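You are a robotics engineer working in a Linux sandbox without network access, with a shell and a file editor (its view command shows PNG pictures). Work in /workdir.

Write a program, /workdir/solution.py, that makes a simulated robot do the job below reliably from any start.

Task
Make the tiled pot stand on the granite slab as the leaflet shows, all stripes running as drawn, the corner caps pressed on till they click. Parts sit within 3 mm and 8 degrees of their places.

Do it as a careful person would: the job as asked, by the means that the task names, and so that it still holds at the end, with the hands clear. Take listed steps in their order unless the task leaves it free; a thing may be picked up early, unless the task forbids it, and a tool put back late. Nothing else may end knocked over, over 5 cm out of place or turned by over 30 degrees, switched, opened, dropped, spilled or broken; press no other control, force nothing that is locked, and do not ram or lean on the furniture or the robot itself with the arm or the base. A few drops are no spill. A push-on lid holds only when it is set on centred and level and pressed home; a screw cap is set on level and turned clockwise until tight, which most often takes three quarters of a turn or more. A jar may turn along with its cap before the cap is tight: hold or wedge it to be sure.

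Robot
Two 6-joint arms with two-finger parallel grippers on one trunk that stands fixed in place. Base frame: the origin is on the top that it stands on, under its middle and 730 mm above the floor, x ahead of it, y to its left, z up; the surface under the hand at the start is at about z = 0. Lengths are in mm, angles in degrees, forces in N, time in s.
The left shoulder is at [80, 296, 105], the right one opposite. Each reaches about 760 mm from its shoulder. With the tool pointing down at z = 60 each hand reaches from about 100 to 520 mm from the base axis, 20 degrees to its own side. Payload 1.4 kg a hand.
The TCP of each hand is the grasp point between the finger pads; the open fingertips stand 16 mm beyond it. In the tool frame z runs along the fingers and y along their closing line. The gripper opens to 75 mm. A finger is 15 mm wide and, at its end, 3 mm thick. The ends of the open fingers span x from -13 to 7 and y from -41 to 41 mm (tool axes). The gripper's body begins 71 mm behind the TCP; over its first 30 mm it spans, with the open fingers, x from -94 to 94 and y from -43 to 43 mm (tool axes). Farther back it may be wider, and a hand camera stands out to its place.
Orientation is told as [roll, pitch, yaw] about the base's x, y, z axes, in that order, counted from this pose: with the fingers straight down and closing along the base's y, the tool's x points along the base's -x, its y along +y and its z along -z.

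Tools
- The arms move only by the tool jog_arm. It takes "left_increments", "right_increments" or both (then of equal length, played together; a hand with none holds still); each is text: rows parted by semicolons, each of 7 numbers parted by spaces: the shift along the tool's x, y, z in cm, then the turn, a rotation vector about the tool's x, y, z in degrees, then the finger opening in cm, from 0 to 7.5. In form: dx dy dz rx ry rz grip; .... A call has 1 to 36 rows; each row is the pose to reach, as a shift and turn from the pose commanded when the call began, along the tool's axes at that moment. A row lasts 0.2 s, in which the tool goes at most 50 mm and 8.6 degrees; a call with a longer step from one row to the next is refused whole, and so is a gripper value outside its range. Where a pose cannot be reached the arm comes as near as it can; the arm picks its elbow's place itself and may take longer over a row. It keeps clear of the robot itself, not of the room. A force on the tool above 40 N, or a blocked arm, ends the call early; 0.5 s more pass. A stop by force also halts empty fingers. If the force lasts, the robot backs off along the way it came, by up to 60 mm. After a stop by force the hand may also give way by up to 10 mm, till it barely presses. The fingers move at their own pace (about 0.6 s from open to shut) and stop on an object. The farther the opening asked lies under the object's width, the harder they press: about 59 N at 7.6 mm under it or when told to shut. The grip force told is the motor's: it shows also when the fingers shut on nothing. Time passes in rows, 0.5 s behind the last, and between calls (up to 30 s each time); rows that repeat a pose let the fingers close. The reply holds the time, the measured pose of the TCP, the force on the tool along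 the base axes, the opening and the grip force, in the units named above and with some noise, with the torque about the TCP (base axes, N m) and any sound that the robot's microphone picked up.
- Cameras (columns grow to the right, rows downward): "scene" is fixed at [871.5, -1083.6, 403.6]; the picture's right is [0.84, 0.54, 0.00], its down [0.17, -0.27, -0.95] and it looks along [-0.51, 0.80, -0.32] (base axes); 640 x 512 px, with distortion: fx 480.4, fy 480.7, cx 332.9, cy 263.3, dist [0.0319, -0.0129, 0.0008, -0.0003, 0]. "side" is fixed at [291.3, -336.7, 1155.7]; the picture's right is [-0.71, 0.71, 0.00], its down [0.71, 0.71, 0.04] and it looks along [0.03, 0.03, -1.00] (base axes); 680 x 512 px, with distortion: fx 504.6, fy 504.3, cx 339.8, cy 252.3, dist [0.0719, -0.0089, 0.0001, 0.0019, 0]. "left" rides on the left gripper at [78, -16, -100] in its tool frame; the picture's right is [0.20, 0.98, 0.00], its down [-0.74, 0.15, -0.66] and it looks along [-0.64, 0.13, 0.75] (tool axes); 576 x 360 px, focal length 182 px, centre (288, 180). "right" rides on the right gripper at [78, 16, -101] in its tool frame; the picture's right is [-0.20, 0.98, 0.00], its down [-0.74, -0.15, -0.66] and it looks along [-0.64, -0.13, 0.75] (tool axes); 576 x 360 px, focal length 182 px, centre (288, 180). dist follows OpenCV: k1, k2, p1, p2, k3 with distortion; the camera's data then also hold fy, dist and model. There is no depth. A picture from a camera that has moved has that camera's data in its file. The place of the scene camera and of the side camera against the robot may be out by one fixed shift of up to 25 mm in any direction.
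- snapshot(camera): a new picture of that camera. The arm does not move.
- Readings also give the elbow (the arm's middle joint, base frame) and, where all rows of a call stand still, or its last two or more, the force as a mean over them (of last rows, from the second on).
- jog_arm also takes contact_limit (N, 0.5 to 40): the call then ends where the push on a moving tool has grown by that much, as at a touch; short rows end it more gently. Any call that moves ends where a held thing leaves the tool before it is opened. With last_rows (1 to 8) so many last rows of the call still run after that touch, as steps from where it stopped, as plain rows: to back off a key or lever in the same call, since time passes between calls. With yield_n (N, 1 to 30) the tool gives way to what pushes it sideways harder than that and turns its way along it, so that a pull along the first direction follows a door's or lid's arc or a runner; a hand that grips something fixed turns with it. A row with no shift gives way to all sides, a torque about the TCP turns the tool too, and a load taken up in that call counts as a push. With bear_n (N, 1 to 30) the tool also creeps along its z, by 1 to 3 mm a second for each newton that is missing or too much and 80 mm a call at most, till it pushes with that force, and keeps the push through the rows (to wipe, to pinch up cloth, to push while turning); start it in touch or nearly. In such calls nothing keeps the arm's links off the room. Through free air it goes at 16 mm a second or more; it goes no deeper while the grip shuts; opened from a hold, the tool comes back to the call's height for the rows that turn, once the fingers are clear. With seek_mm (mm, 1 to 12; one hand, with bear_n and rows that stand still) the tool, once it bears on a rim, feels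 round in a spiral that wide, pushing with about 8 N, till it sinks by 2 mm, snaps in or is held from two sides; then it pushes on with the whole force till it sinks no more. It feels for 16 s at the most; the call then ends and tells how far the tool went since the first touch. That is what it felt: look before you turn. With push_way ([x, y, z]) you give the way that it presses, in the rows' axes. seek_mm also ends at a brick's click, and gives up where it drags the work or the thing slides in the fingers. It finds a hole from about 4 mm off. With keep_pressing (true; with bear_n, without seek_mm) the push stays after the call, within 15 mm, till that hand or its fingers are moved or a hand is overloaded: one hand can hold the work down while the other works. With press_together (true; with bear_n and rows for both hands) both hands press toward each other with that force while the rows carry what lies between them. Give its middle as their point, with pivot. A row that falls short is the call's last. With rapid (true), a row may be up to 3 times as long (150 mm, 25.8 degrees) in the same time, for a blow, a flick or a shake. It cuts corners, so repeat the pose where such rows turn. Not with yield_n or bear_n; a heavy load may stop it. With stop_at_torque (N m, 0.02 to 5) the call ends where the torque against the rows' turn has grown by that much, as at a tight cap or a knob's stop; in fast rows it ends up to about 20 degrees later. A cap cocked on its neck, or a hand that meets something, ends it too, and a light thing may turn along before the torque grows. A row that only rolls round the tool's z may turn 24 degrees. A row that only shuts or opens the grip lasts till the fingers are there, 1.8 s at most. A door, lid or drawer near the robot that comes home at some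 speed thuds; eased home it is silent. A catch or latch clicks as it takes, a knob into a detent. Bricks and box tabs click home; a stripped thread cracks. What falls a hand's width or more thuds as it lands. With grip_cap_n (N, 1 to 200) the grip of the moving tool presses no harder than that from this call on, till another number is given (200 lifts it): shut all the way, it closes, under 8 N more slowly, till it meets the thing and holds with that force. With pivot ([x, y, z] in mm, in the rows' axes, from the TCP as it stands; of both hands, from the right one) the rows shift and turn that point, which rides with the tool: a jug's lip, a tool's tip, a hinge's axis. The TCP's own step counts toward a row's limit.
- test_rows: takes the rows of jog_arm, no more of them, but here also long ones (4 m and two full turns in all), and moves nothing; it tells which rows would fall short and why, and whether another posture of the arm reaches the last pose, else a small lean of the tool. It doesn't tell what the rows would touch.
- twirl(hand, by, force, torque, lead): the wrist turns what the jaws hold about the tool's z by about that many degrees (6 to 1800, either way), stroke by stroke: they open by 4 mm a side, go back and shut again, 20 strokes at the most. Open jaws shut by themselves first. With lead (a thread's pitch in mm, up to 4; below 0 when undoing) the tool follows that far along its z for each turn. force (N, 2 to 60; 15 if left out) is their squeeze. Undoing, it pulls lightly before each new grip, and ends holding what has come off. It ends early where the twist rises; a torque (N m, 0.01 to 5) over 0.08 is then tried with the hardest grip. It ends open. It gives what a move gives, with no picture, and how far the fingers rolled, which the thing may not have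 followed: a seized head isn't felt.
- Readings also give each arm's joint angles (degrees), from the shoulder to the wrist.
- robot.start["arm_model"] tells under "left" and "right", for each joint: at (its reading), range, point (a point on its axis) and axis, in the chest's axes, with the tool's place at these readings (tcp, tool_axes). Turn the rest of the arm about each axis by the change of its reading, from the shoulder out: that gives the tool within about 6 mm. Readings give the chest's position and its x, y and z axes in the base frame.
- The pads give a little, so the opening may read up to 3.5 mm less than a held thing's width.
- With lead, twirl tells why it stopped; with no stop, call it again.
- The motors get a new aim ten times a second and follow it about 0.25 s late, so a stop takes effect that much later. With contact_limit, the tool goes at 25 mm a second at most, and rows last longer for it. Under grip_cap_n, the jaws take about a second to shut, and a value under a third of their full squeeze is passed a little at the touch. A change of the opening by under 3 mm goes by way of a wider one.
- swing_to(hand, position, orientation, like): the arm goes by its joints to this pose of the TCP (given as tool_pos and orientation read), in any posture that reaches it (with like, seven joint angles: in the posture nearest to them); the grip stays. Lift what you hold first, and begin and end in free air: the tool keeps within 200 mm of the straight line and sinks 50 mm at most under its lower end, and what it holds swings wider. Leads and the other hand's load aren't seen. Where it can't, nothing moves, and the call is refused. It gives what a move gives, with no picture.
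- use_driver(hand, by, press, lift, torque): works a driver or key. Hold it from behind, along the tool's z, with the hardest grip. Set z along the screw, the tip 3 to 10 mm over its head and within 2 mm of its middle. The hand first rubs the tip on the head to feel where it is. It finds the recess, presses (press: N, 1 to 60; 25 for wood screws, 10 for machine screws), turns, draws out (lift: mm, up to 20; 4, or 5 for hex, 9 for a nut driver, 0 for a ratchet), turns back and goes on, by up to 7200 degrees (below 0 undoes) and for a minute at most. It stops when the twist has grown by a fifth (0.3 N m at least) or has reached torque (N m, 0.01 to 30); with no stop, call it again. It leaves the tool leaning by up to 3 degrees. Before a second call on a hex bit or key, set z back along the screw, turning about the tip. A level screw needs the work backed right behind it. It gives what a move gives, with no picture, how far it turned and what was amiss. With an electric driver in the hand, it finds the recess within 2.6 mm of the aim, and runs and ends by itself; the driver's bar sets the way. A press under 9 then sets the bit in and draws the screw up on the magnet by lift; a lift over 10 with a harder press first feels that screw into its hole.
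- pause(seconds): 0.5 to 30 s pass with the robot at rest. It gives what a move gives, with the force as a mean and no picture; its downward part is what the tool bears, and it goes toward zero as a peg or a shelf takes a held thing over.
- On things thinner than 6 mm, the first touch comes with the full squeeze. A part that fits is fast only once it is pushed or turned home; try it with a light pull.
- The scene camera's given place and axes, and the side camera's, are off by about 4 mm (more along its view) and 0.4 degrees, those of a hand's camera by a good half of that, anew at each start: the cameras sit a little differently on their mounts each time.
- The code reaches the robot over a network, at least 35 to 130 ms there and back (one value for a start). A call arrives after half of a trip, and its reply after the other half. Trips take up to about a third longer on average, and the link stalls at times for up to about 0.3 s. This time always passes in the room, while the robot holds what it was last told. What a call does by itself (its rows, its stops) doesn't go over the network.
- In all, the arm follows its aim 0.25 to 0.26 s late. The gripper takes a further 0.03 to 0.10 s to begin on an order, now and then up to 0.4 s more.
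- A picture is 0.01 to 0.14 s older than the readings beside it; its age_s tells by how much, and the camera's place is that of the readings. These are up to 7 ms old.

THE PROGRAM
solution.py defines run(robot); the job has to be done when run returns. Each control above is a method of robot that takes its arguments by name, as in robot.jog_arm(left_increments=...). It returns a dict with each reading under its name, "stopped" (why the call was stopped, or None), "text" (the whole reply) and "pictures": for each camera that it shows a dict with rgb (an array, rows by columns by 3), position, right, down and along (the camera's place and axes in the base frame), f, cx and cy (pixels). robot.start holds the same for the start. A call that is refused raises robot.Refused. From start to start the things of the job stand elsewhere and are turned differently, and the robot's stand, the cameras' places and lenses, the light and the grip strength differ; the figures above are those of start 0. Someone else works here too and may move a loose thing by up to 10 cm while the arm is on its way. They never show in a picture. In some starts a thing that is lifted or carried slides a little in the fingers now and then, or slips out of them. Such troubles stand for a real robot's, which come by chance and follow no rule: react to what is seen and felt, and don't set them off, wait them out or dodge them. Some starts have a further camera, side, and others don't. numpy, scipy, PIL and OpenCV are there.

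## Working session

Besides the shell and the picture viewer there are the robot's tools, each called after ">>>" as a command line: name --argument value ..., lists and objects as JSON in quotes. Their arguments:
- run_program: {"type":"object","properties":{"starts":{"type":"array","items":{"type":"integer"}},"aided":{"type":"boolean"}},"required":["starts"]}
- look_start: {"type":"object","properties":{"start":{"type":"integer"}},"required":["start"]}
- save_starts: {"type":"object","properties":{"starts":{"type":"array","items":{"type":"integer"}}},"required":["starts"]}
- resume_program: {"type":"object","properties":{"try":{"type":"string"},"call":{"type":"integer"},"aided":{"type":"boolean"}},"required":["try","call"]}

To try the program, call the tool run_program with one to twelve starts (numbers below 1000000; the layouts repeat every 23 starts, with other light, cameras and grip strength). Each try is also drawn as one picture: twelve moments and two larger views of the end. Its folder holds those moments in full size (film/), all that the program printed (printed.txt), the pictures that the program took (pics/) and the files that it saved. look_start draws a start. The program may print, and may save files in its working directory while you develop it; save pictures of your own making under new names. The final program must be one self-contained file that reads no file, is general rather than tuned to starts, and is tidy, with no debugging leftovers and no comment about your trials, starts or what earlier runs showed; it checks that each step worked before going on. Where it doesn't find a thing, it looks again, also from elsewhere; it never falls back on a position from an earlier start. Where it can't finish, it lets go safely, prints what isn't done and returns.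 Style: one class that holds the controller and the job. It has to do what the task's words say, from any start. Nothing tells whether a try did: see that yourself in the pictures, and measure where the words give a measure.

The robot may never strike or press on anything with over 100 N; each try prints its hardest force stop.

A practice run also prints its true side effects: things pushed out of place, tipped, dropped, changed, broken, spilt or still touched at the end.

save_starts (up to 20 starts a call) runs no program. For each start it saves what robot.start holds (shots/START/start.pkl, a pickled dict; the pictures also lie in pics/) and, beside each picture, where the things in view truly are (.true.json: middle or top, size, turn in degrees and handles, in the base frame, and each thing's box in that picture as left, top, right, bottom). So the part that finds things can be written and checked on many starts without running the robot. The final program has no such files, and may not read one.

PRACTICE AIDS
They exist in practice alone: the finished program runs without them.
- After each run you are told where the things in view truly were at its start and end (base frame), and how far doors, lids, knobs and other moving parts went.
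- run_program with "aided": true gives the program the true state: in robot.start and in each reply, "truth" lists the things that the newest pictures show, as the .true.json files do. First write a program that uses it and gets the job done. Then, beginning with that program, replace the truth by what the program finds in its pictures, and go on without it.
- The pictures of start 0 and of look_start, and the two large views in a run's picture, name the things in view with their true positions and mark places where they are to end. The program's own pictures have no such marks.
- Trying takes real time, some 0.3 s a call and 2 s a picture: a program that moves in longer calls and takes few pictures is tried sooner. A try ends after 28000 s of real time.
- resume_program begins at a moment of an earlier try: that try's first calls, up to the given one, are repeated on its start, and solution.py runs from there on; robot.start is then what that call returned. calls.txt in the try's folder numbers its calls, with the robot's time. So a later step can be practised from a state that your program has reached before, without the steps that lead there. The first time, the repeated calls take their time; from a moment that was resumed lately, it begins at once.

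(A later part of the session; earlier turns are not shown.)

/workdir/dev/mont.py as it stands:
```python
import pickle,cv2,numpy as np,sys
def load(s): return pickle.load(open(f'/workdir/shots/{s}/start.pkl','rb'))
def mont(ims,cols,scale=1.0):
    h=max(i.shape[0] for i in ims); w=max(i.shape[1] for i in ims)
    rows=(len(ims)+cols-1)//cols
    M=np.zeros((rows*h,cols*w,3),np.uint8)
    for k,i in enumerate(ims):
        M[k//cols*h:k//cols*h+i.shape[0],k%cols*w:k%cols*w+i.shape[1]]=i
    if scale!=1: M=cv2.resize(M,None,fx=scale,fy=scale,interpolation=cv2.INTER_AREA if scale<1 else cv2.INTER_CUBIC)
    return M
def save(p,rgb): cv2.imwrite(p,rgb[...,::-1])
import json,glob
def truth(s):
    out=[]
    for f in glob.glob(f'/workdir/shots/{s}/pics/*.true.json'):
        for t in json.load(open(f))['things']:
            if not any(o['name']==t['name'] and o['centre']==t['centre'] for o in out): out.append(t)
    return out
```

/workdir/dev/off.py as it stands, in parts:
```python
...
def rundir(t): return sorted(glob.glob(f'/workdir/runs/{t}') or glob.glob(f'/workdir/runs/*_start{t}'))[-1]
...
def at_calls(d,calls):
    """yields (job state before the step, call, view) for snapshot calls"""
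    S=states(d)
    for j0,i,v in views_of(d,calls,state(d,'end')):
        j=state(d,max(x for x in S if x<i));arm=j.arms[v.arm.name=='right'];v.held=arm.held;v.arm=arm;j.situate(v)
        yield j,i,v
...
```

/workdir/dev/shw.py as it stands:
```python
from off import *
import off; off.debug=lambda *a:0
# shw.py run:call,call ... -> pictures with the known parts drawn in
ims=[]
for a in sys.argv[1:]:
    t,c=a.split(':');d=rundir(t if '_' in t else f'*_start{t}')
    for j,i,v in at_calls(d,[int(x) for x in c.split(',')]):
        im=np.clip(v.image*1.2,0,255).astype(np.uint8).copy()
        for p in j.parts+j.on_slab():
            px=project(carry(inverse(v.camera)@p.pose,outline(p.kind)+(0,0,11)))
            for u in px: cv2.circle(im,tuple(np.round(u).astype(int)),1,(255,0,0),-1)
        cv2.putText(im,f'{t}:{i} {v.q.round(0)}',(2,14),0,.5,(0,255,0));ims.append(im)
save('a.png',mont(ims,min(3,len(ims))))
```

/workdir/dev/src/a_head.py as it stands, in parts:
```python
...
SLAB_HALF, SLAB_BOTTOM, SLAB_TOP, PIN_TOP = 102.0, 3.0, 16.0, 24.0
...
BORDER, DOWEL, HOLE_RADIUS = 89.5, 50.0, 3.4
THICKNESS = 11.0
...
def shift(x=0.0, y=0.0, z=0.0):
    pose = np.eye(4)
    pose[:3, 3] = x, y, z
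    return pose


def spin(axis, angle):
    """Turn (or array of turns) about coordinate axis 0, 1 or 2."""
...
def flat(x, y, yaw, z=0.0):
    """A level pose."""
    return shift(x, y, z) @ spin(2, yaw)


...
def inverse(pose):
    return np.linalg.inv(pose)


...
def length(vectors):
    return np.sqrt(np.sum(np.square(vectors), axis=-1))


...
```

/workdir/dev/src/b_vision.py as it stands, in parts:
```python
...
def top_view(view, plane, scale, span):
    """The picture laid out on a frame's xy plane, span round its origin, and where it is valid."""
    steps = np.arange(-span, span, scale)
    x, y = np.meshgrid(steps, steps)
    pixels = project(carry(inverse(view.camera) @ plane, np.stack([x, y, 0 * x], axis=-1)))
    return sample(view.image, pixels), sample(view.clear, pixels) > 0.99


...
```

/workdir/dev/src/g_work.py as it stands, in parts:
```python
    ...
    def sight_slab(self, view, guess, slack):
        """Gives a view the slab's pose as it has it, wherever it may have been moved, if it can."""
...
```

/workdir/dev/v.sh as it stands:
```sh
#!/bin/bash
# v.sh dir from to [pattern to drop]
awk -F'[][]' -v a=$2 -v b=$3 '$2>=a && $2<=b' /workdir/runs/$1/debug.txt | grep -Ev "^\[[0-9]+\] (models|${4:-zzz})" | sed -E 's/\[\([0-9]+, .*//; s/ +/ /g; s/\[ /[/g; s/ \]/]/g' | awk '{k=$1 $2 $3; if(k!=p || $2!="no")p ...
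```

```bash
cd /workdir/dev; ./v.sh 027_start208 0 2000 'descend|held|\] slab|part |search strip|pick miss' | grep -n -E 'strip|hole|INJECT|UNPERCH|rod|opened 2[56]' | cut -c1-150 | head -110
```

```text
16:[76] opened 25.90 [0.57 0.62 0.77]
28:[93] opened 25.70 [0.07 0.46 0.78]
40:[108] opened 25.70 [0.3 0.48 0.94]
58:[135] opened 25.70 [0.15 0.26 -0.26]
72:[162] choose strip left [258.65 29.66] tilt 0.00 2.94
74:[170] INJECT [0.35 2.45 0. 0. 0. 0.]
76:[172] MISS strip 6 [0.21 0.39 29.98 -0.62 -0.44 -0.59] [0.7 -0.6 0.7]
78:[174] MISS strip 2 [-0.57 -1.36 11.1 0.01 0.23 0.51] [0.9 0.2 0.4]
80:[176] MISS strip 2 [1.14 0.94 7.6 0.27 0.22 -0.21] [0.7 0. 11.5]
81:[177] opened 25.90 [0.06 0.34 1.11]
83:[179] hole 50.00 [0. 4. 0.] [0.22 0.14] (0.09423291683197021, 0.8595402240753174)
84:[179] hole -50.00 [-5. 4.5 0.] [0.97 0.14] (0.09000241011381149, 0.6852619051933289)
85:[179] JUDGE strip [2.27 5.36 2.39 0.14 0.12 -0.29] 0.67 0.59 False PERCH
86:[179] UNPERCH False [2.23 5.41 4. 0. -0. -0.29]
90:[184] hole 50.00 [7.5 7.5 0.] [-0.8 -0.33] (0.10571935027837753, 0.9226029515266418)
91:[184] hole -50.00 [1.5 7.5 0.] [-0.05 -0.33] (0.10497459769248962, 1.0275496244430542)
92:[184] JUDGE strip [1.07 4.79 3.05 0.09 -0.13 -0.] 0.65 0.89 False PERCH
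93:[184] UNPERCH True [1.12 4.82 4. 0. -0. -0.]
94:[184] choose strip left [351.14 230.07] tilt 0.00 -96.70
99:[194] opened 26.00 [0.35 0.47 0.31]
100:[195] choose strip left [179.7 151.57] tilt 0.00 2.76
103:[203] MISS strip 6 [-0.16 1.85 33.32 -0.42 0.88 -1.09] [-2.4 1.4 -0.4]
106:[205] MISS strip 2 [1.36 -1.18 11.26 -0.14 -0. 0.53] [-0.5 0. 0.1]
108:[207] MISS strip 2 [-1.14 0.26 -0.73 -0.09 0.22 -0.07] [-0.3 0.2 2.4]
109:[208] opened 26.00 [-2.09 -1.04 0.74]
111:[210] hole 50.00 [-0.5 0.5 0.] [0.21 0.15] (0.08585479110479355, 1.3007888793945312)
112:[210] hole -50.00 [0. 0.5 0.] [0.97 0.15] (0.09120247513055801, 1.048323154449463)
113:[210] JUDGE strip [-1.65 -0.13 -2.1 -1.89 1.03 -0.2] 0.91 0.71 True 
114:[210] choose strip left [307.32 92.35] tilt 12.00 3.80
116:[212] choose strip left [199.51 -37.34] tilt 12.00 3.85
118:[220] INJECT [-0.12 -1.07 0. 0. 0. 1.23]
120:[222] MISS strip 6 [2.55 1.44 33.82 -0.87 -0.1 0.47] [-2.9 0.7 -1.5]
122:[224] MISS strip 2 [1.43 -2.14 11.5 -0.15 0.34 0.07] [0.5 -0.4 0.4]
124:[226] MISS strip 2 [-0.44 1.09 7.1 -0.23 0.14 -0.09] [0.8 0.9 9.8]
125:[227] opened 25.90 [-0.25 0.84 0.89]
127:[229] hole 50.00 [0.5 0. 0.] [0.44 0.17] (0.08825364708900452, 1.1326969861984253)
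128:[229] hole -50.00 [0.5 0.5 0.] [1.32 0.17] (0.09128467738628387, 0.996665894985199)
129:[229] JUDGE strip [-0.69 -0.52 -0.24 -1.08 1.26 -0.11] 0.83 0.77 True 
130:[229] choose strip left [341.01 -96.94] tilt 12.00 4.94
132:[244] INJECT [1.18 -2.15 0. 0. 0. 0.]
134:[247] MISS strip 6 [-1.06 1.28 23.58 1.27 -0.02 -0.32] [1.2 -1.8 -0.2]
136:[249] MISS strip 2 [2.18 -0.51 13.67 -0.19 -0.07 0.51] [-0.8 1.1 0.9]
138:[251] MISS strip 2 [-0.24 -1.91 7.87 -0.73 -0.62 0.11] [-0.1 0.8 6.5]
139:[252] opened 25.80 [-0.41 1.02 0.73]
142:[254] hole 50.00 [1. -10. 0.] [0.02 0.09] (0.084271639585495, 0.775180995464325)
143:[254] hole -50.00 [-0.5 -10.5 0.] [0.71 0.09] (0.06815845519304276, 0.5974032282829285)
144:[254] JUDGE strip [1.74 3.22 3.44 -1.58 0.72 -2.83] 0.34 0.46 False 
147:[256] hole 50.00 None [-0.91 0.73] (0.08739158511161804, 0.9794514775276184)
148:[256] hole -50.00 None [-0.4 0.73] (0.0947183147072792, 0.9561824798583984)
149:[256] JUDGE strip [1.7 0.24 1.24 5.51 -0.55 0.62] 0.60 0.00 False 
151:[258] hole 50.00 None [-0.17 0.82] (0.08556625247001648, 0.9679304957389832)
152:[258] hole -50.00 [2. 6.5 0.] [0.22 0.82] (0.08517361432313919, 1.0259953737258911)
153:[258] JUDGE strip [1.37 2.88 3.67 -7.48 -2.52 -3.83] 0.42 0.39 False 
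155:[261] hole 50.00 [1. -9. 0.] [0.1 0.03] (0.10999999940395355, 0.8432779312133789)
156:[261] hole -50.00 [0. -9.5 0.] [0.42 0.03] (0.10999999940395355, 0.873735249042511)
157:[261] JUDGE strip [5.24 3.82 -3.1 -3.92 2.14 0.18] 0.76 0.24 False 
159:[267] hole 50.00 None [-0.05 0.1] (0.007264452055096626, 2.0753328800201416)
160:[267] hole -50.00 None [0.38 0.1] (0.00963437557220459, 2.063370943069458)
161:[267] JUDGE strip [-0.49 -0.59 -7.7 -1.16 1.98 -0.23] 0.83 0.16 False 
162:[267] hole 50.00 [-3.5 -7.5 0.] [-0.38 -0.87] (0.07090722024440765, 1.1298565864562988)
163:[267] hole -50.00 None [0.05 -0.87] (0.07768787443637848, 1.0579992532730103)
164:[267] JUDGE strip [-3.53 -3.57 -8.81 5.48 -0.64 -0.5] 0.83 0.17 False 
165:[267] search slab strip 10
166:[267] choose strip left [120.3 -151.19] tilt 12.00 7.31
170:[277] MISS strip 6 [3.02 0.16 28.12 -0.16 -0.68 -0.96] [0.4 1.1 -0.6]
173:[279] MISS strip 2 [0.06 -1.05 13. -0.19 -0.21 0.43] [0.2 -0.1 0.8]
176:[281] MISS strip 2 [-0.51 0.19 1.76 0.11 0.71 0.01] [-1.6 1.8 8.1]
177:[282] opened 26.10 [-0.21 0.51 0.67]
179:[284] hole 50.00 [0.5 0.5 0.] [0.69 0.14] (0.08020039647817612, 0.7792642116546631)
180:[284] hole -50.00 [1. 0.5 0.] [1.57 0.14] (0.053023599088191986, 1.0063847303390503)
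181:[284] JUDGE strip [0.44 -0.6 0.45 -2.02 -0.53 0.16] 0.91 0.66 True 
182:[284] shove strip left [511.45 115.95] [4.26 -47.81 0.] 20.00 [72.36 20.68 3.46]
185:[329] hole 50.00 [0. 9. 0.] [-0.39 0.34] (0.094960518181324, 0.982452392578125)
186:[329] hole -50.00 [-1.5 9.5 0.] [0.12 0.34] (0.0680101215839386, 0.7713646292686462)
187:[329] JUDGE strip [-1.02 3.08 6.95 12.11 0.4 -0.16] 0.67 0.72 False 
188:[329] search slab strip 9
191:[332] hole 50.00 None [0.7 -0.57] (0.0818004235625267, 0.9950354099273682)
192:[332] hole -50.00 None [1.24 -0.57] (0.08024860918521881, 0.896625816822052)
193:[332] JUDGE strip [1.32 1.96 1.18 -0.37 4.73 -0.97] 0.58 0.00 False 
194:[332] search slab strip 10
195:[332] shove strip left [478.82 82.31] [8.44 -33.23 0.] 0.00 [0. 0. 11.]
198:[377] hole 50.00 [0. 9.5 0.] [-0.38 0.34] (0.0974467396736145, 0.9792551398277283)
199:[377] hole -50.00 [-1.5 9. 0.] [0.13 0.34] (0.06657794117927551, 0.7740336060523987)
200:[377] JUDGE strip [-6.52 4.67 11.73 7.78 -2.17 0.98] 0.61 0.80 False 
201:[377] search slab strip 9
204:[380] hole 50.00 None [0.69 -0.57] (0.08036001771688461, 1.0035423040390015)
205:[380] hole -50.00 None [1.22 -0.57] (0.07751041650772095, 0.899780809879303)
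206:[380] JUDGE strip [0.9 1.99 1.39 -1.8 4.43 -1.56] 0.45 0.00 False 
207:[380] search slab strip 10
208:[380] shove strip right [477.44 81.64] [8.3 -33.27 0.] 20.00 [0. 0. 11.96]
211:[430] hole 50.00 [0. 9.5 0.] [-0.34 0.3] (0.10149945318698883, 0.9617950320243835)
212:[430] hole -50.00 [-1.5 9. 0.] [0.13 0.3] (0.08911671489477158, 0.8473171591758728)
213:[430] JUDGE strip [-3.31 0.24 2.3 3.97 -1.85 0.57] 0.70 0.64 False 
214:[430] search slab strip 9
217:[433] hole 50.00 None [0.71 -0.58] (0.07926574349403381, 1.0237154960632324)
218:[433] hole -50.00 None [1.25 -0.58] (0.07283555716276169, 0.9231069087982178)
219:[433] JUDGE strip [0.82 2.06 2.11 0.14 5.71 -0.74] 0.49 0.00 False 
220:[433] search slab strip 9
222:[435] hole 50.00 [0.5 10.5 0.] [-0.4 -0.35] (0.09949292242527008, 0.9895047545433044)
223:[435] hole -50.00 None [-0.04 -0.35] (0.09949120134115219, 0.9605855941772461)
224:[435] JUDGE strip [-0.73 -3.99 5.64 3.23 -1.46 -0.5] 0.76 0.00 False 
225:[435] search slab strip 9
227:[437] hole 50.00 None [-0.94 -1.29] (0.048662081360816956, 1.2567205429077148)
228:[437] hole -50.00 None [-0.42 -1.29] (0.06715713441371918, 1.2119877338409424)
229:[437] JUDGE strip [-0.76 1.84 3.86 -0.65 -0.92 -1.12] 0.75 0.00 False 
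230:[437] search slab strip 9
232:[439] hole 50.00 [7. -7.5 0.] [0.79 -0.95] (0.07208740711212158, 1.0792129039764404)
233:[439] hole -50.00 [12.5 -8. 0.] [1.29 -0.95] (0.0811082199215889, 1.0649348497390747)
234:[439] JUDGE strip [3.31 2.07 0.52 13.62 -1.7 -1.53] 0.76 0.00 False 
235:[439] search slab strip 10
```

```bash
cd /workdir/dev; cat > t119.py <<'E'
from off import *
d=rundir(sys.argv[1]);calls=[int(c) for c in sys.argv[2].split(',')];xy=np.array([float(c) for c in sys.argv[3].split(',')])
ims=[]
for j,i,v in at_calls(d,calls):
    ok=j.sight_slab(v,j.slab,6)
    if not ok: print('noslab',i);continue
    goals=[v.slab@spin(2,a)@flat(0,BORDER,0,SLAB_TOP) for a in range(0,360,90)]
    g=min(goals,key=lambda g:length(g[:2,3]-xy))
    c,cl=top_view(v,g@shift(z=THICKNESS),0.25,110)
    im=np.clip(c*1.5,0,255).astype(np.uint8)[440-120:440+120].copy()
    cv2.rectangle(im,(440-312,120-36),(440+312,120+36),(0,255,0))
    for p in(-200,200):cv2.circle(im,(440+p,120),13,(0,255,0))
    e=(inverse(g)@v.camera)[:3,3];cv2.putText(im,f'{i} {e.round()}',(2,14),0,.5,(0,255,0));ims.append(im)
save('a.png',mont(ims,2))
E
python3 t119.py 027_start218 311,313,315,317,437,480 477,222
```

```text
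[0] heard snap 4
[0] heard snap 5
[0] heard snap 6
[311] slab [-0.04 -0.31  0.73 -0.05  0.13  0.02] 339 0.84 [(207, 0.88), (142, 0.94), (31, 0.0), (23, 1.0)]
[311] slab sought (array([-0.04, -0.31,  0.73, -0.05,  0.13,  0.02]), np.int64(339), np.float64(0.8411910669975186), [(207, 0.88), (142, 0.94), (31, 0.0), (23, 1.0)])
[313] slab [-0.99  1.48  1.16  0.38  0.24  0.09] 459 0.91 [(227, 0.96), (162, 0.96), (68, 0.54), (48, 1.0)]
[315] slab [ 1.86  0.97  0.77  0.23 -0.1   0.48] 483 0.85 [(262, 0.84), (205, 0.95), (36, 0.17), (63, 1.0)]
[315] slab sought (array([ 1.86,  0.97,  0.77,  0.26, -0.11,  0.47]), np.int64(483), np.float64(0.8533568904593639), [(262, 0.84), (205, 0.95), (36, 0.17), (63, 1.0)])
[317] slab [-0.61 -0.12  0.81 -0.04  0.23  0.01] 389 0.85 [(188, 0.82), (181, 0.97), (31, 0.06), (57, 1.0)]
[317] slab sought (array([-0.62, -0.12,  0.8 , -0.04,  0.27, -0.  ]), np.int64(389), np.float64(0.8512035010940919), [(188, 0.82), (181, 0.97), (31, 0.06), (57, 1.0)])
[437] slab [-0.29  0.29 -0.32  0.01 -0.22  0.01] 483 0.78 [(260, 0.93), (261, 0.78), (64, 0.59), (32, 0.0)]
[437] slab sought (array([-0.28,  0.29, -0.33,  0.  , -0.23,  0.  ]), np.int64(483), np.float64(0.7828200972447326), [(260, 0.93), (261, 0.78), (64, 0.59), (32, 0.0)])
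[480] slab [-0.33  0.04 -0.16 -0.22 -0.2  -0.  ] 558 0.83 [(289, 0.9), (316, 0.82), (64, 0.59)]
```

View /workdir/dev/a.png

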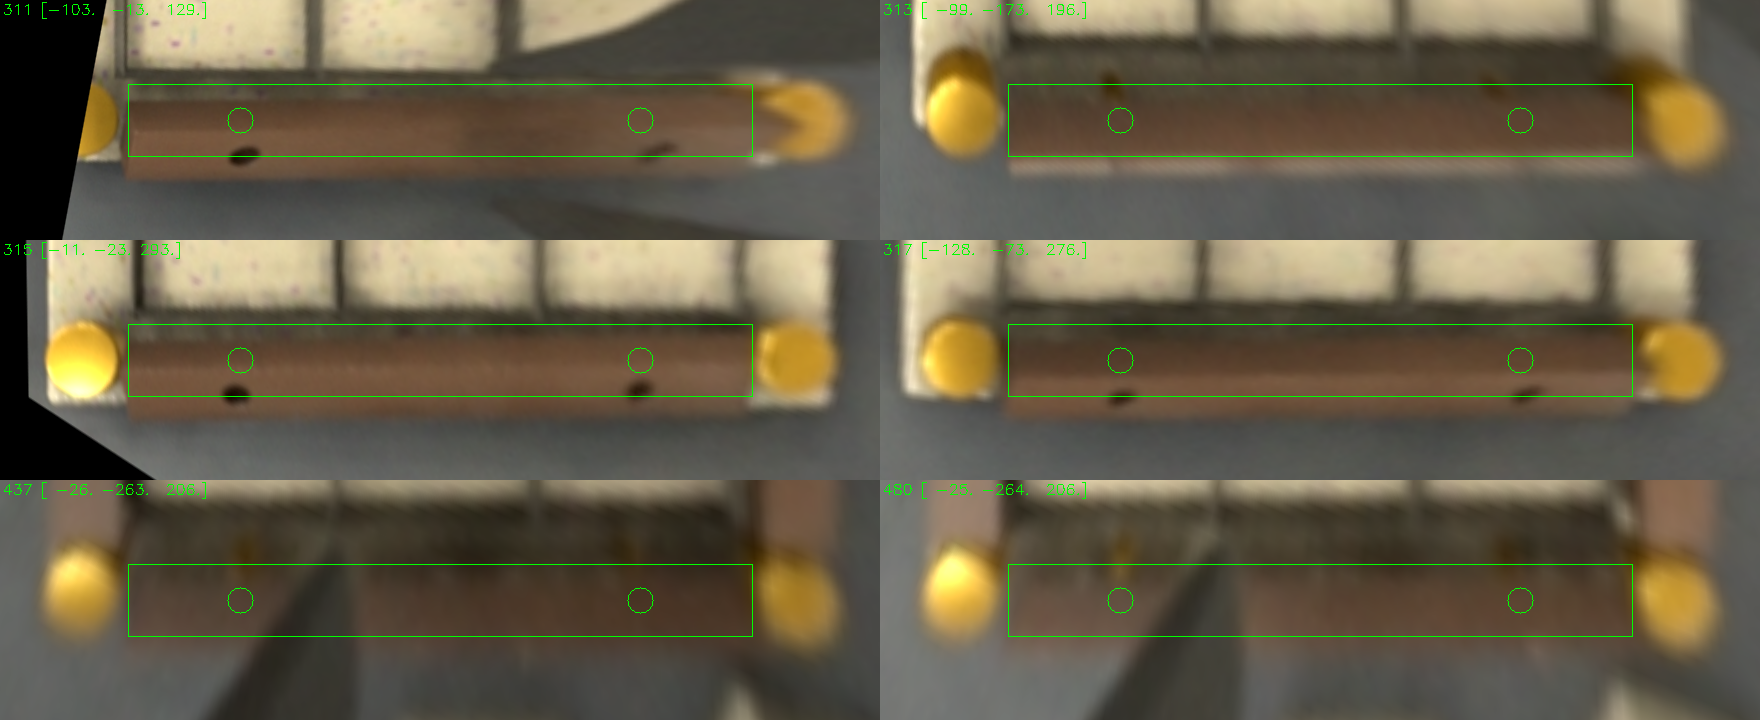

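View /workdir/runs/027_start248/film.png

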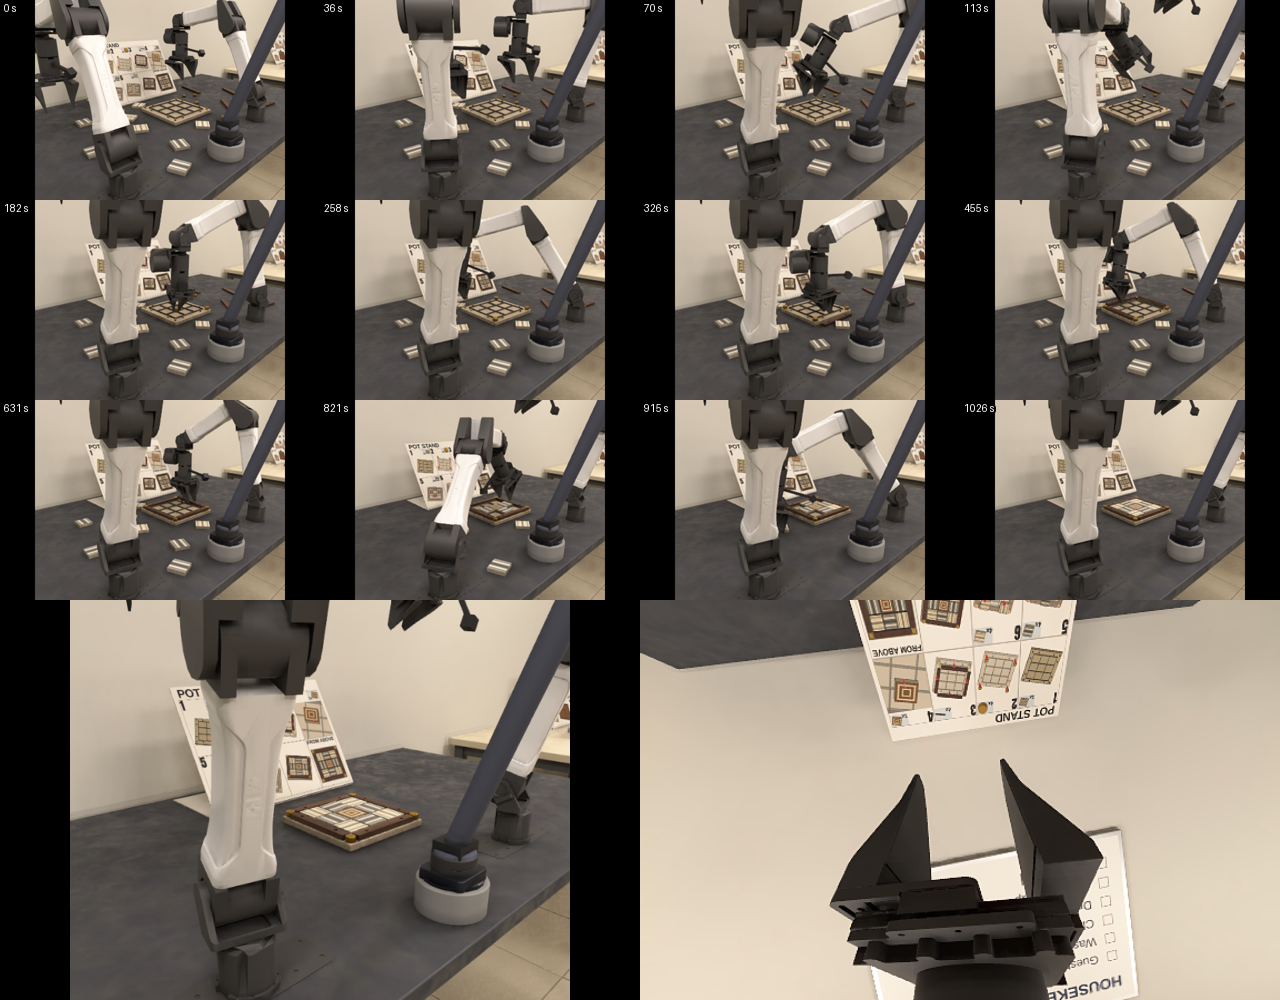

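```bash
cd /workdir/dev; grep -h -E "UNPERCH|rod " ../runs/027_start*/debug.txt | cut -c1-120; for s in 230 248 244 220 207 210 212 217 222 223; do echo $s $(tail -1 ../runs/027_start$s/calls.txt | cut -c1-60) $(grep -c pressed ../runs/027_start$s/debug.txt) $(grep -c "heard" ../runs/027_start$s/debug.txt); done; grep -h heard ../runs/027_start218/debug.txt; ./v.sh 027_start218 40 172 'descend|held|\] slab|part |pick miss' | tail -62
```

```text
[179] UNPERCH False [ 2.23  5.41  4.    0.   -0.   -0.29]
[184] UNPERCH True [ 1.12  4.82  4.    0.   -0.   -0.  ]
[552] rod [ -0.01 -95.9   23.85  -0.01   0.19  52.37] 0.79
[573] rod [  0.37 -95.69  24.28   0.15   0.35  50.74] 0.83
[641] rod [  0.43 -95.99  23.51 180.44   0.41 -52.58] 0.78
[804] rod [  1.61 -97.02  21.75   0.57  -0.3   52.6 ] 0.81
[255] UNPERCH False [-1.52  0.64  4.   -0.   -0.   -0.74]
[266] UNPERCH True [-5.38  0.54  4.   -0.   -0.   -2.29]
[307] UNPERCH False [-1.73 -0.02  4.    0.   -0.   -0.02]
[313] UNPERCH True [-0.07  1.26  4.   -0.    0.   -1.44]
[189] UNPERCH False [-1.01 -0.48  4.    0.   -0.    0.55]
[194] UNPERCH True [-0.45 -2.62  4.    0.   -0.   -3.  ]
[241] UNPERCH False [-0.25 -1.49  4.   -0.    0.   -1.71]
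[249] UNPERCH True [-0.4  -0.91  4.    0.    0.   -1.05]
[325] UNPERCH False [ 1.1   3.28  4.   -0.    0.    0.  ]
[328] UNPERCH False [ 0.27 -1.18  4.    0.    0.    1.36]
[335] UNPERCH True [ 0.39 -1.18  4.    0.   -0.    1.35]
[427] rod [-96.58  -1.68  18.66  91.04  -2.14  69.66] 0.86
[597] rod [95.28 -1.78 25.46 94.38 -3.39 49.12] 0.70
[616] rod [ 95.94  -1.03  25.28  91.69  -0.32 219.96] 0.66
[622] UNPERCH False [-0.5  -3.27  4.    0.   -0.   -3.75]
[263] UNPERCH False [-0.39  1.56  4.    0.    0.    1.78]
[268] UNPERCH True [-0.59  0.43  4.   -0.    0.    0.49]
[338] UNPERCH False [-0.66 -1.4   4.    0.    0.   -1.6 ]
[346] UNPERCH True [-0.69 -1.05  4.   -0.    0.   -1.21]
[148] UNPERCH False [ 0.05 -1.16  4.    0.    0.   -1.33]
[153] UNPERCH True [ 0.96  0.81  4.    0.   -0.   -3.44]
[228] UNPERCH False [ 0.67 -1.4   4.    0.    0.    1.6 ]
[309] rod [ -1.57  93.57  23.94 179.75  -1.09 228.76] 0.57
[315] UNPERCH False [ 0.51 -2.77  4.   -0.   -0.    3.18]
[320] UNPERCH True [-0.61 -1.64  4.   -0.    0.   -1.88]
[155] UNPERCH False [ 2.09  0.96  4.    0.   -0.    2.01]
[160] UNPERCH True [-0.92  1.71  4.    0.   -0.    1.96]
[266] UNPERCH False [-0.65 -1.9   4.    0.   -0.   -2.17]
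[273] UNPERCH True [-0.46 -1.57  4.   -0.   -0.   -1.8 ]
[178] UNPERCH False [-0.14 -2.    4.   -0.    0.   -2.29]
[183] UNPERCH True [-0.07 -2.04  4.    0.   -0.   -2.34]
[259] UNPERCH False [-0.55  1.31  4.    0.   -0.   -1.5 ]
[264] UNPERCH True [-0.58  2.27  4.    0.   -0.   -2.6 ]
[296] UNPERCH False [-0.07 -2.86  4.   -0.   -0.    3.27]
[301] UNPERCH True [ 0.05 -2.82  4.    0.   -0.   -3.23]
[401] rod [ -0.08  94.93  23.26  -1.46  -0.02 129.1 ] 0.89
[241] UNPERCH False [-0.45 -1.77  4.   -0.   -0.   -1.72]
[246] UNPERCH True [-0.06 -0.95  4.   -0.   -0.   -2.01]
[316] UNPERCH False [ 0.71  1.22  4.   -0.    0.   -1.4 ]
[321] UNPERCH True [ 0.82  1.23  4.    0.   -0.   -1.4 ]
230 520 1018.9 s pause 6 4
248 556 1025.6 s pause 3 4
244 597 1150.4 s pause 1 4
220 533 1060.7 s pause 4 4
207 548 1044.9 s pause 5 4
210 632 1200.9 s pause 5 4
212 664 1273.3 s pause 7 4
217 859 1730.4 s pause 3 4
222 445 787.5 s pause 3 4
223 566 1077.1 s pause 4 4
[86] heard snap 1
[110] heard snap 2
[140] heard snap 3
[69] choose cap right [174.96 -127.93] tilt 12.00 3.59
[75] closed 17.80
[79] slab [-3.28 -1.37 -0.04 0. -0.06 -0.09] 381 0.98 
[79] MISS cap 6 [3.99 2.54 31.54 -0.32 -1.07 -0.21] [-2. -1. -1.3]
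[82] slab [0.02 2.2 -0.01 -0.16 -0.05 0.2] 331 0.95 
[82] MISS cap 2 [-1.4 -2.34 6.43 -0.21 1.08 -0.21] [1.6 1.4 2.]
[85] slab [-0.02 0.32 -0.42 -0.03 -0.01 -0.04] 321 0.96 
[85] MISS cap 2 [0.75 0.12 -0.4 -0.03 -0.16 -0.01] [1.9 1.7 3.3]
[86] heard snap 1
[87] opened 25.70 [-0.48 -1.04 0.35]
[90] slab [-0.35 -0.64 -0.17 -0.07 -0.02 0.07] 371 0.98 
[90] JUDGE cap [0.36 0.17 -0.23 -0.01 0.33 -0.] 0.96 1.00 True 
[90] choose cap left [159.4 16.35] tilt 0.00 3.73
[97] closed 17.60
[100] slab [-0.41 -0.41 0.05 -0.09 0.04 0.21] 278 1.00 
[100] MISS cap 6 [0.14 -0.41 29.68 -0.79 -0.8 -0.98] [0.4 -0.7 0.2]
[102] slab [-1.63 -0.74 -0.11 0.09 -0.16 -0.29] 241 1.00 
[102] MISS cap 2 [-0.01 0.01 10.93 0.63 -0.34 0.35] [0.4 0.7 0.4]
[104] slab [0.5 -0.37 -0.53 -0.05 0.01 0.01] 223 0.98 
[104] MISS cap 2 [-0.05 -0.5 -0.71 0.16 -0.25 0.1] [0.1 -0.2 6.3]
[105] opened 25.60 [-0.56 0.62 0.66]
[107] slab [-0.67 0.88 0.1 0.08 0.07 -0.08] 287 0.99 
[107] JUDGE cap [-0.01 -0.23 0.31 -3.77 1.68 -0.04] 0.78 1.00 True 
[109] slab [2.26 0.91 -0.35 0.05 -0.12 0.39] 442 1.00 
[110] heard snap 2
[110] pressed [0.6 2.6 15.2] [0.32 -0.42 0.92] [0.2 -0.49 -0.92] (0, 0, 0)
[111] choose cap left [326.51 -75.5] tilt 12.00 3.90
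[121] closed 17.70
[126] slab [-0.29 -0.7 0.37 -0.1 -0.16 -0.11] 322 0.99 
[126] MISS cap 6 [-0.88 -0.46 27.4 0.68 0.1 0.26] [2. -0.4 -0.3]
[128] slab [-1.27 -0.62 -0.79 0.16 -0.04 -0.21] 307 0.98 
[128] MISS cap 2 [1.29 0.89 11.8 -0.06 0.25 0.26] [-0.9 0.5 -0.5]
[130] slab [-0.23 -0.4 -0.69 0.03 0.04 -0.01] 305 0.97 
[130] MISS cap 2 [-1.51 -0.02 5.72 -0.04 -0.05 -0.03] [-0.6 1. 10.3]
[132] slab [0.25 0.22 0.42 -0. -0.05 0.02] 305 0.98 
[132] MISS cap 2 [0.94 -2.78 8.51 0.24 -0.01 -0.32] [0.2 0.5 0.5]
[134] slab [0.08 -0.06 0.05 -0.02 0.03 -0.01] 296 0.97 
[134] MISS cap 2 [1.44 -1.53 -1.14 -0.12 0.02 -0.05] [0.5 0.2 5.5]
[135] opened 25.50 [-1.05 3.86 1.28]
[137] slab [-0.33 -0.02 0.41 -0.01 -0.23 -0.01] 312 0.98 
[137] JUDGE cap [1.72 -0.44 -0.84 -0.74 -0.99 0.] 1.00 1.00 True 
[139] slab [-1. 0.44 0.1 -0.07 0.08 -0.09] 212 0.94 
[140] heard snap 3
[140] pressed [-0.6 -2. 11.7] [-0.08 -0.64 0.85] [-0.64 0.1 -0.85] (0, 0, 0)
[141] choose cap left [292.18 -203.12] tilt 31.00 6.48
[151] closed 17.50
[156] slab [2.13 0.54 0.4 0.01 -0.09 0.36] 128 0.99 
[156] MISS cap 6 [-3.59 -2.87 25.13 -0.12 -0.04 -0.3] [0.9 -0.4 0.2]
[158] slab [0.47 0.24 -0.05 0.16 0.84 -1.3] 88 0.63 
[158] slab sought None
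[161] slab [-1.68 0.9 1.28 0.26 0.21 -0.4] 385 0.98 
[163] slab [1.22 -1.17 -0.43 0. -0.02 0.4] 132 1.00 
[163] MISS cap 6 [-5.72 2.8 34.04 0.2 -0.52 -0.7] [-3.2 1. -1.5]
[165] slab [-0.51 -1.16 -1.16 -0.31 -0.03 -0.25] 120 0.84 
[165] MISS cap 2 [-0.12 2.77 12.28 0.93 0.39 0.39] [0.1 1.1 1.5]
[167] slab [-0.58 1. 1.24 0.33 0.08 -0.13] 131 0.96 
[167] MISS cap 2 [3.21 -3.57 -0.96 -1.24 -0.79 -0.12] [0.2 -0.5 2.6]
[168] opened 25.10 [0.14 1.48 0.46]
[170] slab [1. 0.17 0.2 0.01 -0.11 0.29] 114 0.96 
[170] JUDGE cap [1.81 -2.31 -0.64 -2.04 -0.87 -0.] 1.00 1.00 False 
[172] slab [-1.23 1.23 1.24 0.26 0.26 -0.34] 403 0.98 
[172] JUDGE cap [1.21 -1.03 0.19 -2. -1.05 -0.01] 0.78 1.00 False 
```

```bash
cd /workdir/dev; python3 shw.py 027_start218:167,170,172,174,176,195; cat src/d_motion.py
```

```text
# ---------------------------------------------------------------------------- the job
class PotStandBuilder:
    """Sees through the hand cameras, steers both arms by their joints and does the job."""

    def __init__(self, robot):
        self.robot = robot
        self.arms = [Record(name=name, side=side, finger_mount=camera_mount(side), grip=OPEN,
                            lag=np.array([FRICTION, FRICTION]), held=None, sights=[], unsure=True)
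                     for name, side in SIDES.items()]
        self.clicks = 0                           # caps that have snapped on and stayed on
        self.lost = None                          # where a part last left the fingers
        self.read(robot.start)
        for arm in self.arms:
            set_model(arm, MODEL)
            arm.command = arm.q.copy()
        self.slab = self.leaflet = None
        self.slab_places, self.misfit = [], 0.0
        self.lookouts = lookout_postures()
        self.parts, self.placed = [], []          # loose in the world's frame, in the slab's
        self.slots = [Record(kind=kind, pose=spin(2, turn) @ flat(*place, SLAB_TOP), failures=0,
                             pressed=False)
                      for kind, place in QUARTER.items()
                      for turn in range(0, 1 if kind == "centre" else 360, 90)]
        x, y = np.meshgrid(np.arange(-120.0, 860, 30), np.arange(-990.0, 991, 30))
        self.ground = np.c_[x.ravel(), y.ravel(), np.full(x.size, THICKNESS)]
        self.seen, self.interest = np.zeros(len(self.ground)), np.ones(len(self.ground))
        self.footing = list(FEET)                 # places where there is known to be table
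        self.active, self.failed_picks = self.arms[0], []
        self.fetches = 0                          # picks in a row that have come to nothing

    # ------------------------------------------------------------------------ moving
    def other(self, arm):
        return self.arms[arm is self.arms[0]]

    def read(self, reply):
        """Takes in a reply: postures, openings, a part that has slipped out, clicks."""
        for arm in self.arms:
            tool = shift(*reply[arm.name + "_tool_pos"])
            tool[:3, :3] = Rotation.from_euler(
                "xyz", reply[arm.name + "_orientation"], degrees=True).as_matrix()
            arm.q = solve_joints(arm.side, inverse(shoulder(arm.side)) @ tool @ spin(1, 180))
            arm.angles = list(reply[arm.name + "_joint angles"])
            arm.opening = reply[arm.name + "_gripper_width"]
            arm.force = np.array(reply[arm.name + "_ft_force"])
            if arm.held is not None and arm.opening < arm.held.width - 4:
                debug("LOST", arm.held.kind, arm.opening, tool[:3, 3])  #dbg
                self.lost, arm.held = tool_pose(arm, arm.q) @ arm.held.pose, None
        heard = str(reply.get("heard"))
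        self.clicks += heard.count("snap") - heard.count("pop")
        if reply.get("heard"): debug("heard", heard, self.clicks)  #dbg
        if "leant" in reply.get("text", ""): debug("LEANT", [l for l in reply["text"].split("\n") if "leant" in l], [a.q for a in self.arms])  #dbg
        return reply

    def settle(self, arm):
        """Commands the present posture outright, so that the command is known exactly."""
        arm.command = arm.q.copy()
        tool = shoulder(arm.side) @ links(arm.side, arm.command)[3] @ spin(1, 180)
        turn = Rotation.from_matrix(tool[:3, :3]).as_euler("xyz", degrees=True)
        with suppress(self.robot.Refused):
            reply = self.read(self.robot.swing_to(hand=arm.name, position=tool[:3, 3].tolist(),
                                                  orientation=turn.tolist(), like=arm.angles))
            arm.unsure = bool(reply["stopped"])

    def play(self, arm, postures, grips=None, retreat=True, **options):
        """Commands one posture a row; tells whether all rows were played without a stop.

        Where the robot keeps the arm off itself, the arm goes back a few rows.
        """
        grips = np.full(len(postures), arm.grip) if grips is None else np.array(grips)
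        track = np.vstack([arm.command, postures])
        if len(postures):                          # the first may be too far off for one row
            lead = np.linspace(*track[:2], int(efforts(arm.side, track[:2], 45, 8)[0]) + 2)[1:-1]
            postures, grips = np.vstack([lead, postures]), np.r_[[grips[0]] * len(lead), grips]
        for first in range(0, len(postures), 36):
            batch = postures[first:first + 36]
            steps = to_vector(inverse(links(arm.side, arm.command)[3]) @ links(arm.side, batch)[3])
            rows = np.c_[steps[:, :3] / 10, steps[:, 3:], grips[first:first + 36] / 10]
            text = ";".join(" ".join(f"{value:.4f}" for value in row) for row in rows)
            try:
                reply = self.read(self.robot.jog_arm(**{arm.name + "_increments": text}, **options))
            except self.robot.Refused:
                return False
            if reply["stopped"] or options or any("out of reach" in key for key in reply):
                debug("stopped", arm.name, reply["stopped"], [k + ":" + str(reply[k]) for k in reply if "reach" in k or "seek" in k])  #dbg
                arm.command, arm.unsure = arm.q.copy(), True
                if retreat and "would meet" in reply["text"]:
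                    nearest = np.argmin(length(track - arm.q))
                    self.play(arm, track[nearest::-1][:7], retreat=False)
                return False
            arm.command = batch[-1].copy()
        if track[-12:, 2].min() < STRETCHED and np.ptp(track[-12:, 2]) > 1:
            self.read(self.robot.pause(seconds=1.0))
        return True

    def clearance(self, arm, q, grip=None, held=None, other_q=None):
        """How far an arm in these postures stays from table, leaflet, robot and itself."""
        centres, radii = arm_balls(arm, q)
        grip = arm.grip if grip is None else grip
        floor = np.minimum((centres[..., 2] - radii).min(axis=-1),
                           3 * guard_room(arm.side, q, grip) - 12)
        tips = carry(tool_pose(arm, q), hand_points(grip, held))
        if held is not None:
            bone = centres[..., None, 0, :], centres[..., None, len(BALLS[0]) - 1, :]
            floor = np.minimum(floor, segment_distance(tips, *bone).min(axis=-1) - 40)
        centres = np.concatenate([centres, tips], axis=-2)
        radii = np.r_[radii, np.zeros(tips.shape[-2])]
        other = self.other(arm)
        others, sizes = arm_balls(other, other.q if other_q is None else other_q)
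        others, sizes = np.vstack([others, TRUNK[:, :3]]), np.r_[sizes + 20, TRUNK[:, 3]]
        outer = len(BALLS[0]) + 2
        gaps = length(centres[..., outer:, None, :] - others) - radii[outer:, None] - sizes
        room = np.minimum(floor, gaps.min(axis=(-1, -2)))
        if self.leaflet is not None:
            room = np.minimum(room, (leaflet_distance(centres, self.leaflet) - radii).min(axis=-1))
        return room

    def lowest(self, arm, q):
        """Height of the lowest point of the arm, the fingers and what they hold."""
        tips = carry(tool_pose(arm, q), hand_points(arm.grip, arm.held))
        centres, radii = arm_balls(arm, q)
        return np.minimum(tips[..., 2].min(axis=-1), (centres[..., 2] - radii + 8).min(axis=-1))

    def route(self, arm, goal, margin=20, other_q=None):
        """A free joint path to the goal, drawn in and raised as far as needed, or None."""
        ends = np.array([arm.command, goal])
        margin = min(margin, self.clearance(arm, ends, held=arm.held, other_q=other_q).min() - 2)
        floor = min(CARRY_HEIGHT - 8, self.lowest(arm, ends).min() - 2)
        slack = min(0, joint_room(ends).min() - 0.5)
        ends = to_polar(ends)
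        best = Record(via=ends, path=None, room=-np.inf)
        for via in detours(ends, best):
            path = from_polar(between([ends[0], *via, ends[1]], 24))
            if joint_room(path).min() > slack and self.lowest(arm, path).min() >= floor:
                room = self.clearance(arm, path, held=arm.held, other_q=other_q).min()
                if room >= margin:
                    return path
                if room > best.room:
                    best.via, best.path, best.room = via, path, room
        return best.path if best.room > max(margin - 12, margin / 3) else None

    def follow(self, arm, path):
        """Runs along a joint path; tells whether the arm got to its end."""
        played = self.play(arm, paced(arm.side, path, 36, 7.5))
        miss = to_vector(inverse(tool_pose(arm, arm.q)) @ tool_pose(arm, arm.command))
        if not played or length(miss[:3]) > 20 or length(miss[3:]) > 4:
            debug("follow short", arm.q - path[-1])  #dbg
            arm.unsure = True
            return False
        return True

    def travel(self, arm, goal, margin=20):
        """Moves through free air to a posture; tells whether the arm got there."""
        self.rise(arm, CARRY_HEIGHT - 6, 8)
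        if arm.unsure:
            self.settle(arm)
        path = self.route(arm, goal, margin)
        if path is None: debug("no route", arm.name, arm.command, goal)  #dbg
        there = path is not None and self.follow(arm, path)
        if not there and self.clearance(arm, arm.q, held=arm.held) < 20:
            self.back_off(arm)
        return there

    def back_off(self, arm):
        """Takes an arm that is in a tight place a little way toward more room."""
        goals = arm.q + np.random.default_rng(0).normal(0, 5, (300, 6))
        goals = goals[(joint_room(goals) > 0) & (self.lowest(arm, goals) > self.lowest(arm, arm.q))]
        if len(goals):
            room = self.clearance(arm, np.linspace(arm.q, goals, 4), held=arm.held).sum(axis=0)
            debug("back off", float(self.clearance(arm, arm.q, held=arm.held)), float(room.max() / 4))  #dbg
            self.follow(arm, between([arm.q, goals[room.argmax()]]))

    def lags(self, arm, way):
        """How far the joints trail their commands while they slide in these ways (+1, -1, 0)."""
        return way * arm.lag[(way < 0).astype(int), np.arange(6)]

    def line(self, arm, start, move, step):
        """Postures that carry the tool along a line, as far as its joints allow, led by their lag.

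        They lie step apart, and closer where a joint has far to go.
        """
        path = joints_for(arm, slid(start, move))
        path = path[np.cumprod(joint_room(path) > -1.5, dtype=bool)]
        if len(path) < 2:
            return np.zeros((0, 6))
        slope = np.gradient(path, length(move) / 40, axis=0)
        path += self.lags(arm, np.sign(slope) * (np.abs(slope) > 0.015))
        effort = np.cumsum(np.maximum(1 / step, np.abs(slope).max(axis=1) / 2)) * length(move) / 40
        path = resampled(path, effort, np.linspace(effort[0], effort[-1], int(effort[-1]) + 2))
        return np.clip(path, JOINT_MIN - 1, JOINT_MAX + 1)

    def rise(self, arm, height=CARRY_HEIGHT, slack=1):
        """Lifts straight up till the lowest point of hand and load is at that height."""
        lift = height - self.lowest(arm, arm.q)
        if lift > slack:
            path = self.line(arm, tool_pose(arm, arm.q), (0, 0, lift), 2.5)
            self.play(arm, np.vstack([arm.q, path[:3], path[4:-1:4], path[-1:]]))

    def descend(self, arm, pose, height, push=0.0):
        """Comes down on a pose with every joint sliding a known way, so that its lag is known.

        The run-up lies height above the pose; the command ends push below it.
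        """
        if arm.unsure:
            self.rise(arm)
            self.settle(arm)
        heights = np.r_[np.linspace(height, 0, int(height / 3) + 2), -push]
        path = joints_for(arm, np.array([shift(z=z) @ pose for z in heights]))
        if joint_room(path).min() < -1.5:
            return False
        way = np.where(path[-2] < path[0] - 0.1, -1, 1)
        lag, run_up = self.lags(arm, way), way * np.clip(1.0 - np.abs(path[-2] - path[0]), 0.3, 1)
        tool = tool_pose(arm, arm.q)
        lift = pose[2, 3] + height - tool[2, 3]
        upward = self.line(arm, tool, (0, 0, lift), 5) if lift > 3 else ()
        rows = np.vstack([arm.command, *upward])
        lead = paced(arm.side, between([rows[-1], path[0] - run_up - lag]), 12, 5)
        rows = np.vstack([rows[1:], lead, path[0] - run_up + lag, path[0] - run_up / 2 + lag,
                          path + lag])
        if not self.play(arm, rows):
            return False
        debug("descend", way * (path[-2] - arm.q), arm.lag[(way < 0).astype(int), np.arange(6)], arm.force)  #dbg
        if not push and arm.force[2] < 3.5 and (tool_pose(arm, arm.q) - pose)[2, 3] < 6:
            back = (way < 0).astype(int), np.arange(6)
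            arm.lag[back] = np.clip(arm.lag[back] + 0.55 * way * (path[-2] - arm.q), -0.3, 1.3)
        return True

    def set_grip(self, arm, opening, ease=False):
        """Moves the fingers; with ease, the arm first eases off whatever it presses on."""
        grips = [arm.grip] * 2 * ease + [opening] * 2
        arm.grip = opening
        self.play(arm, np.array([arm.q if ease else arm.command] * len(grips)), grips)
```

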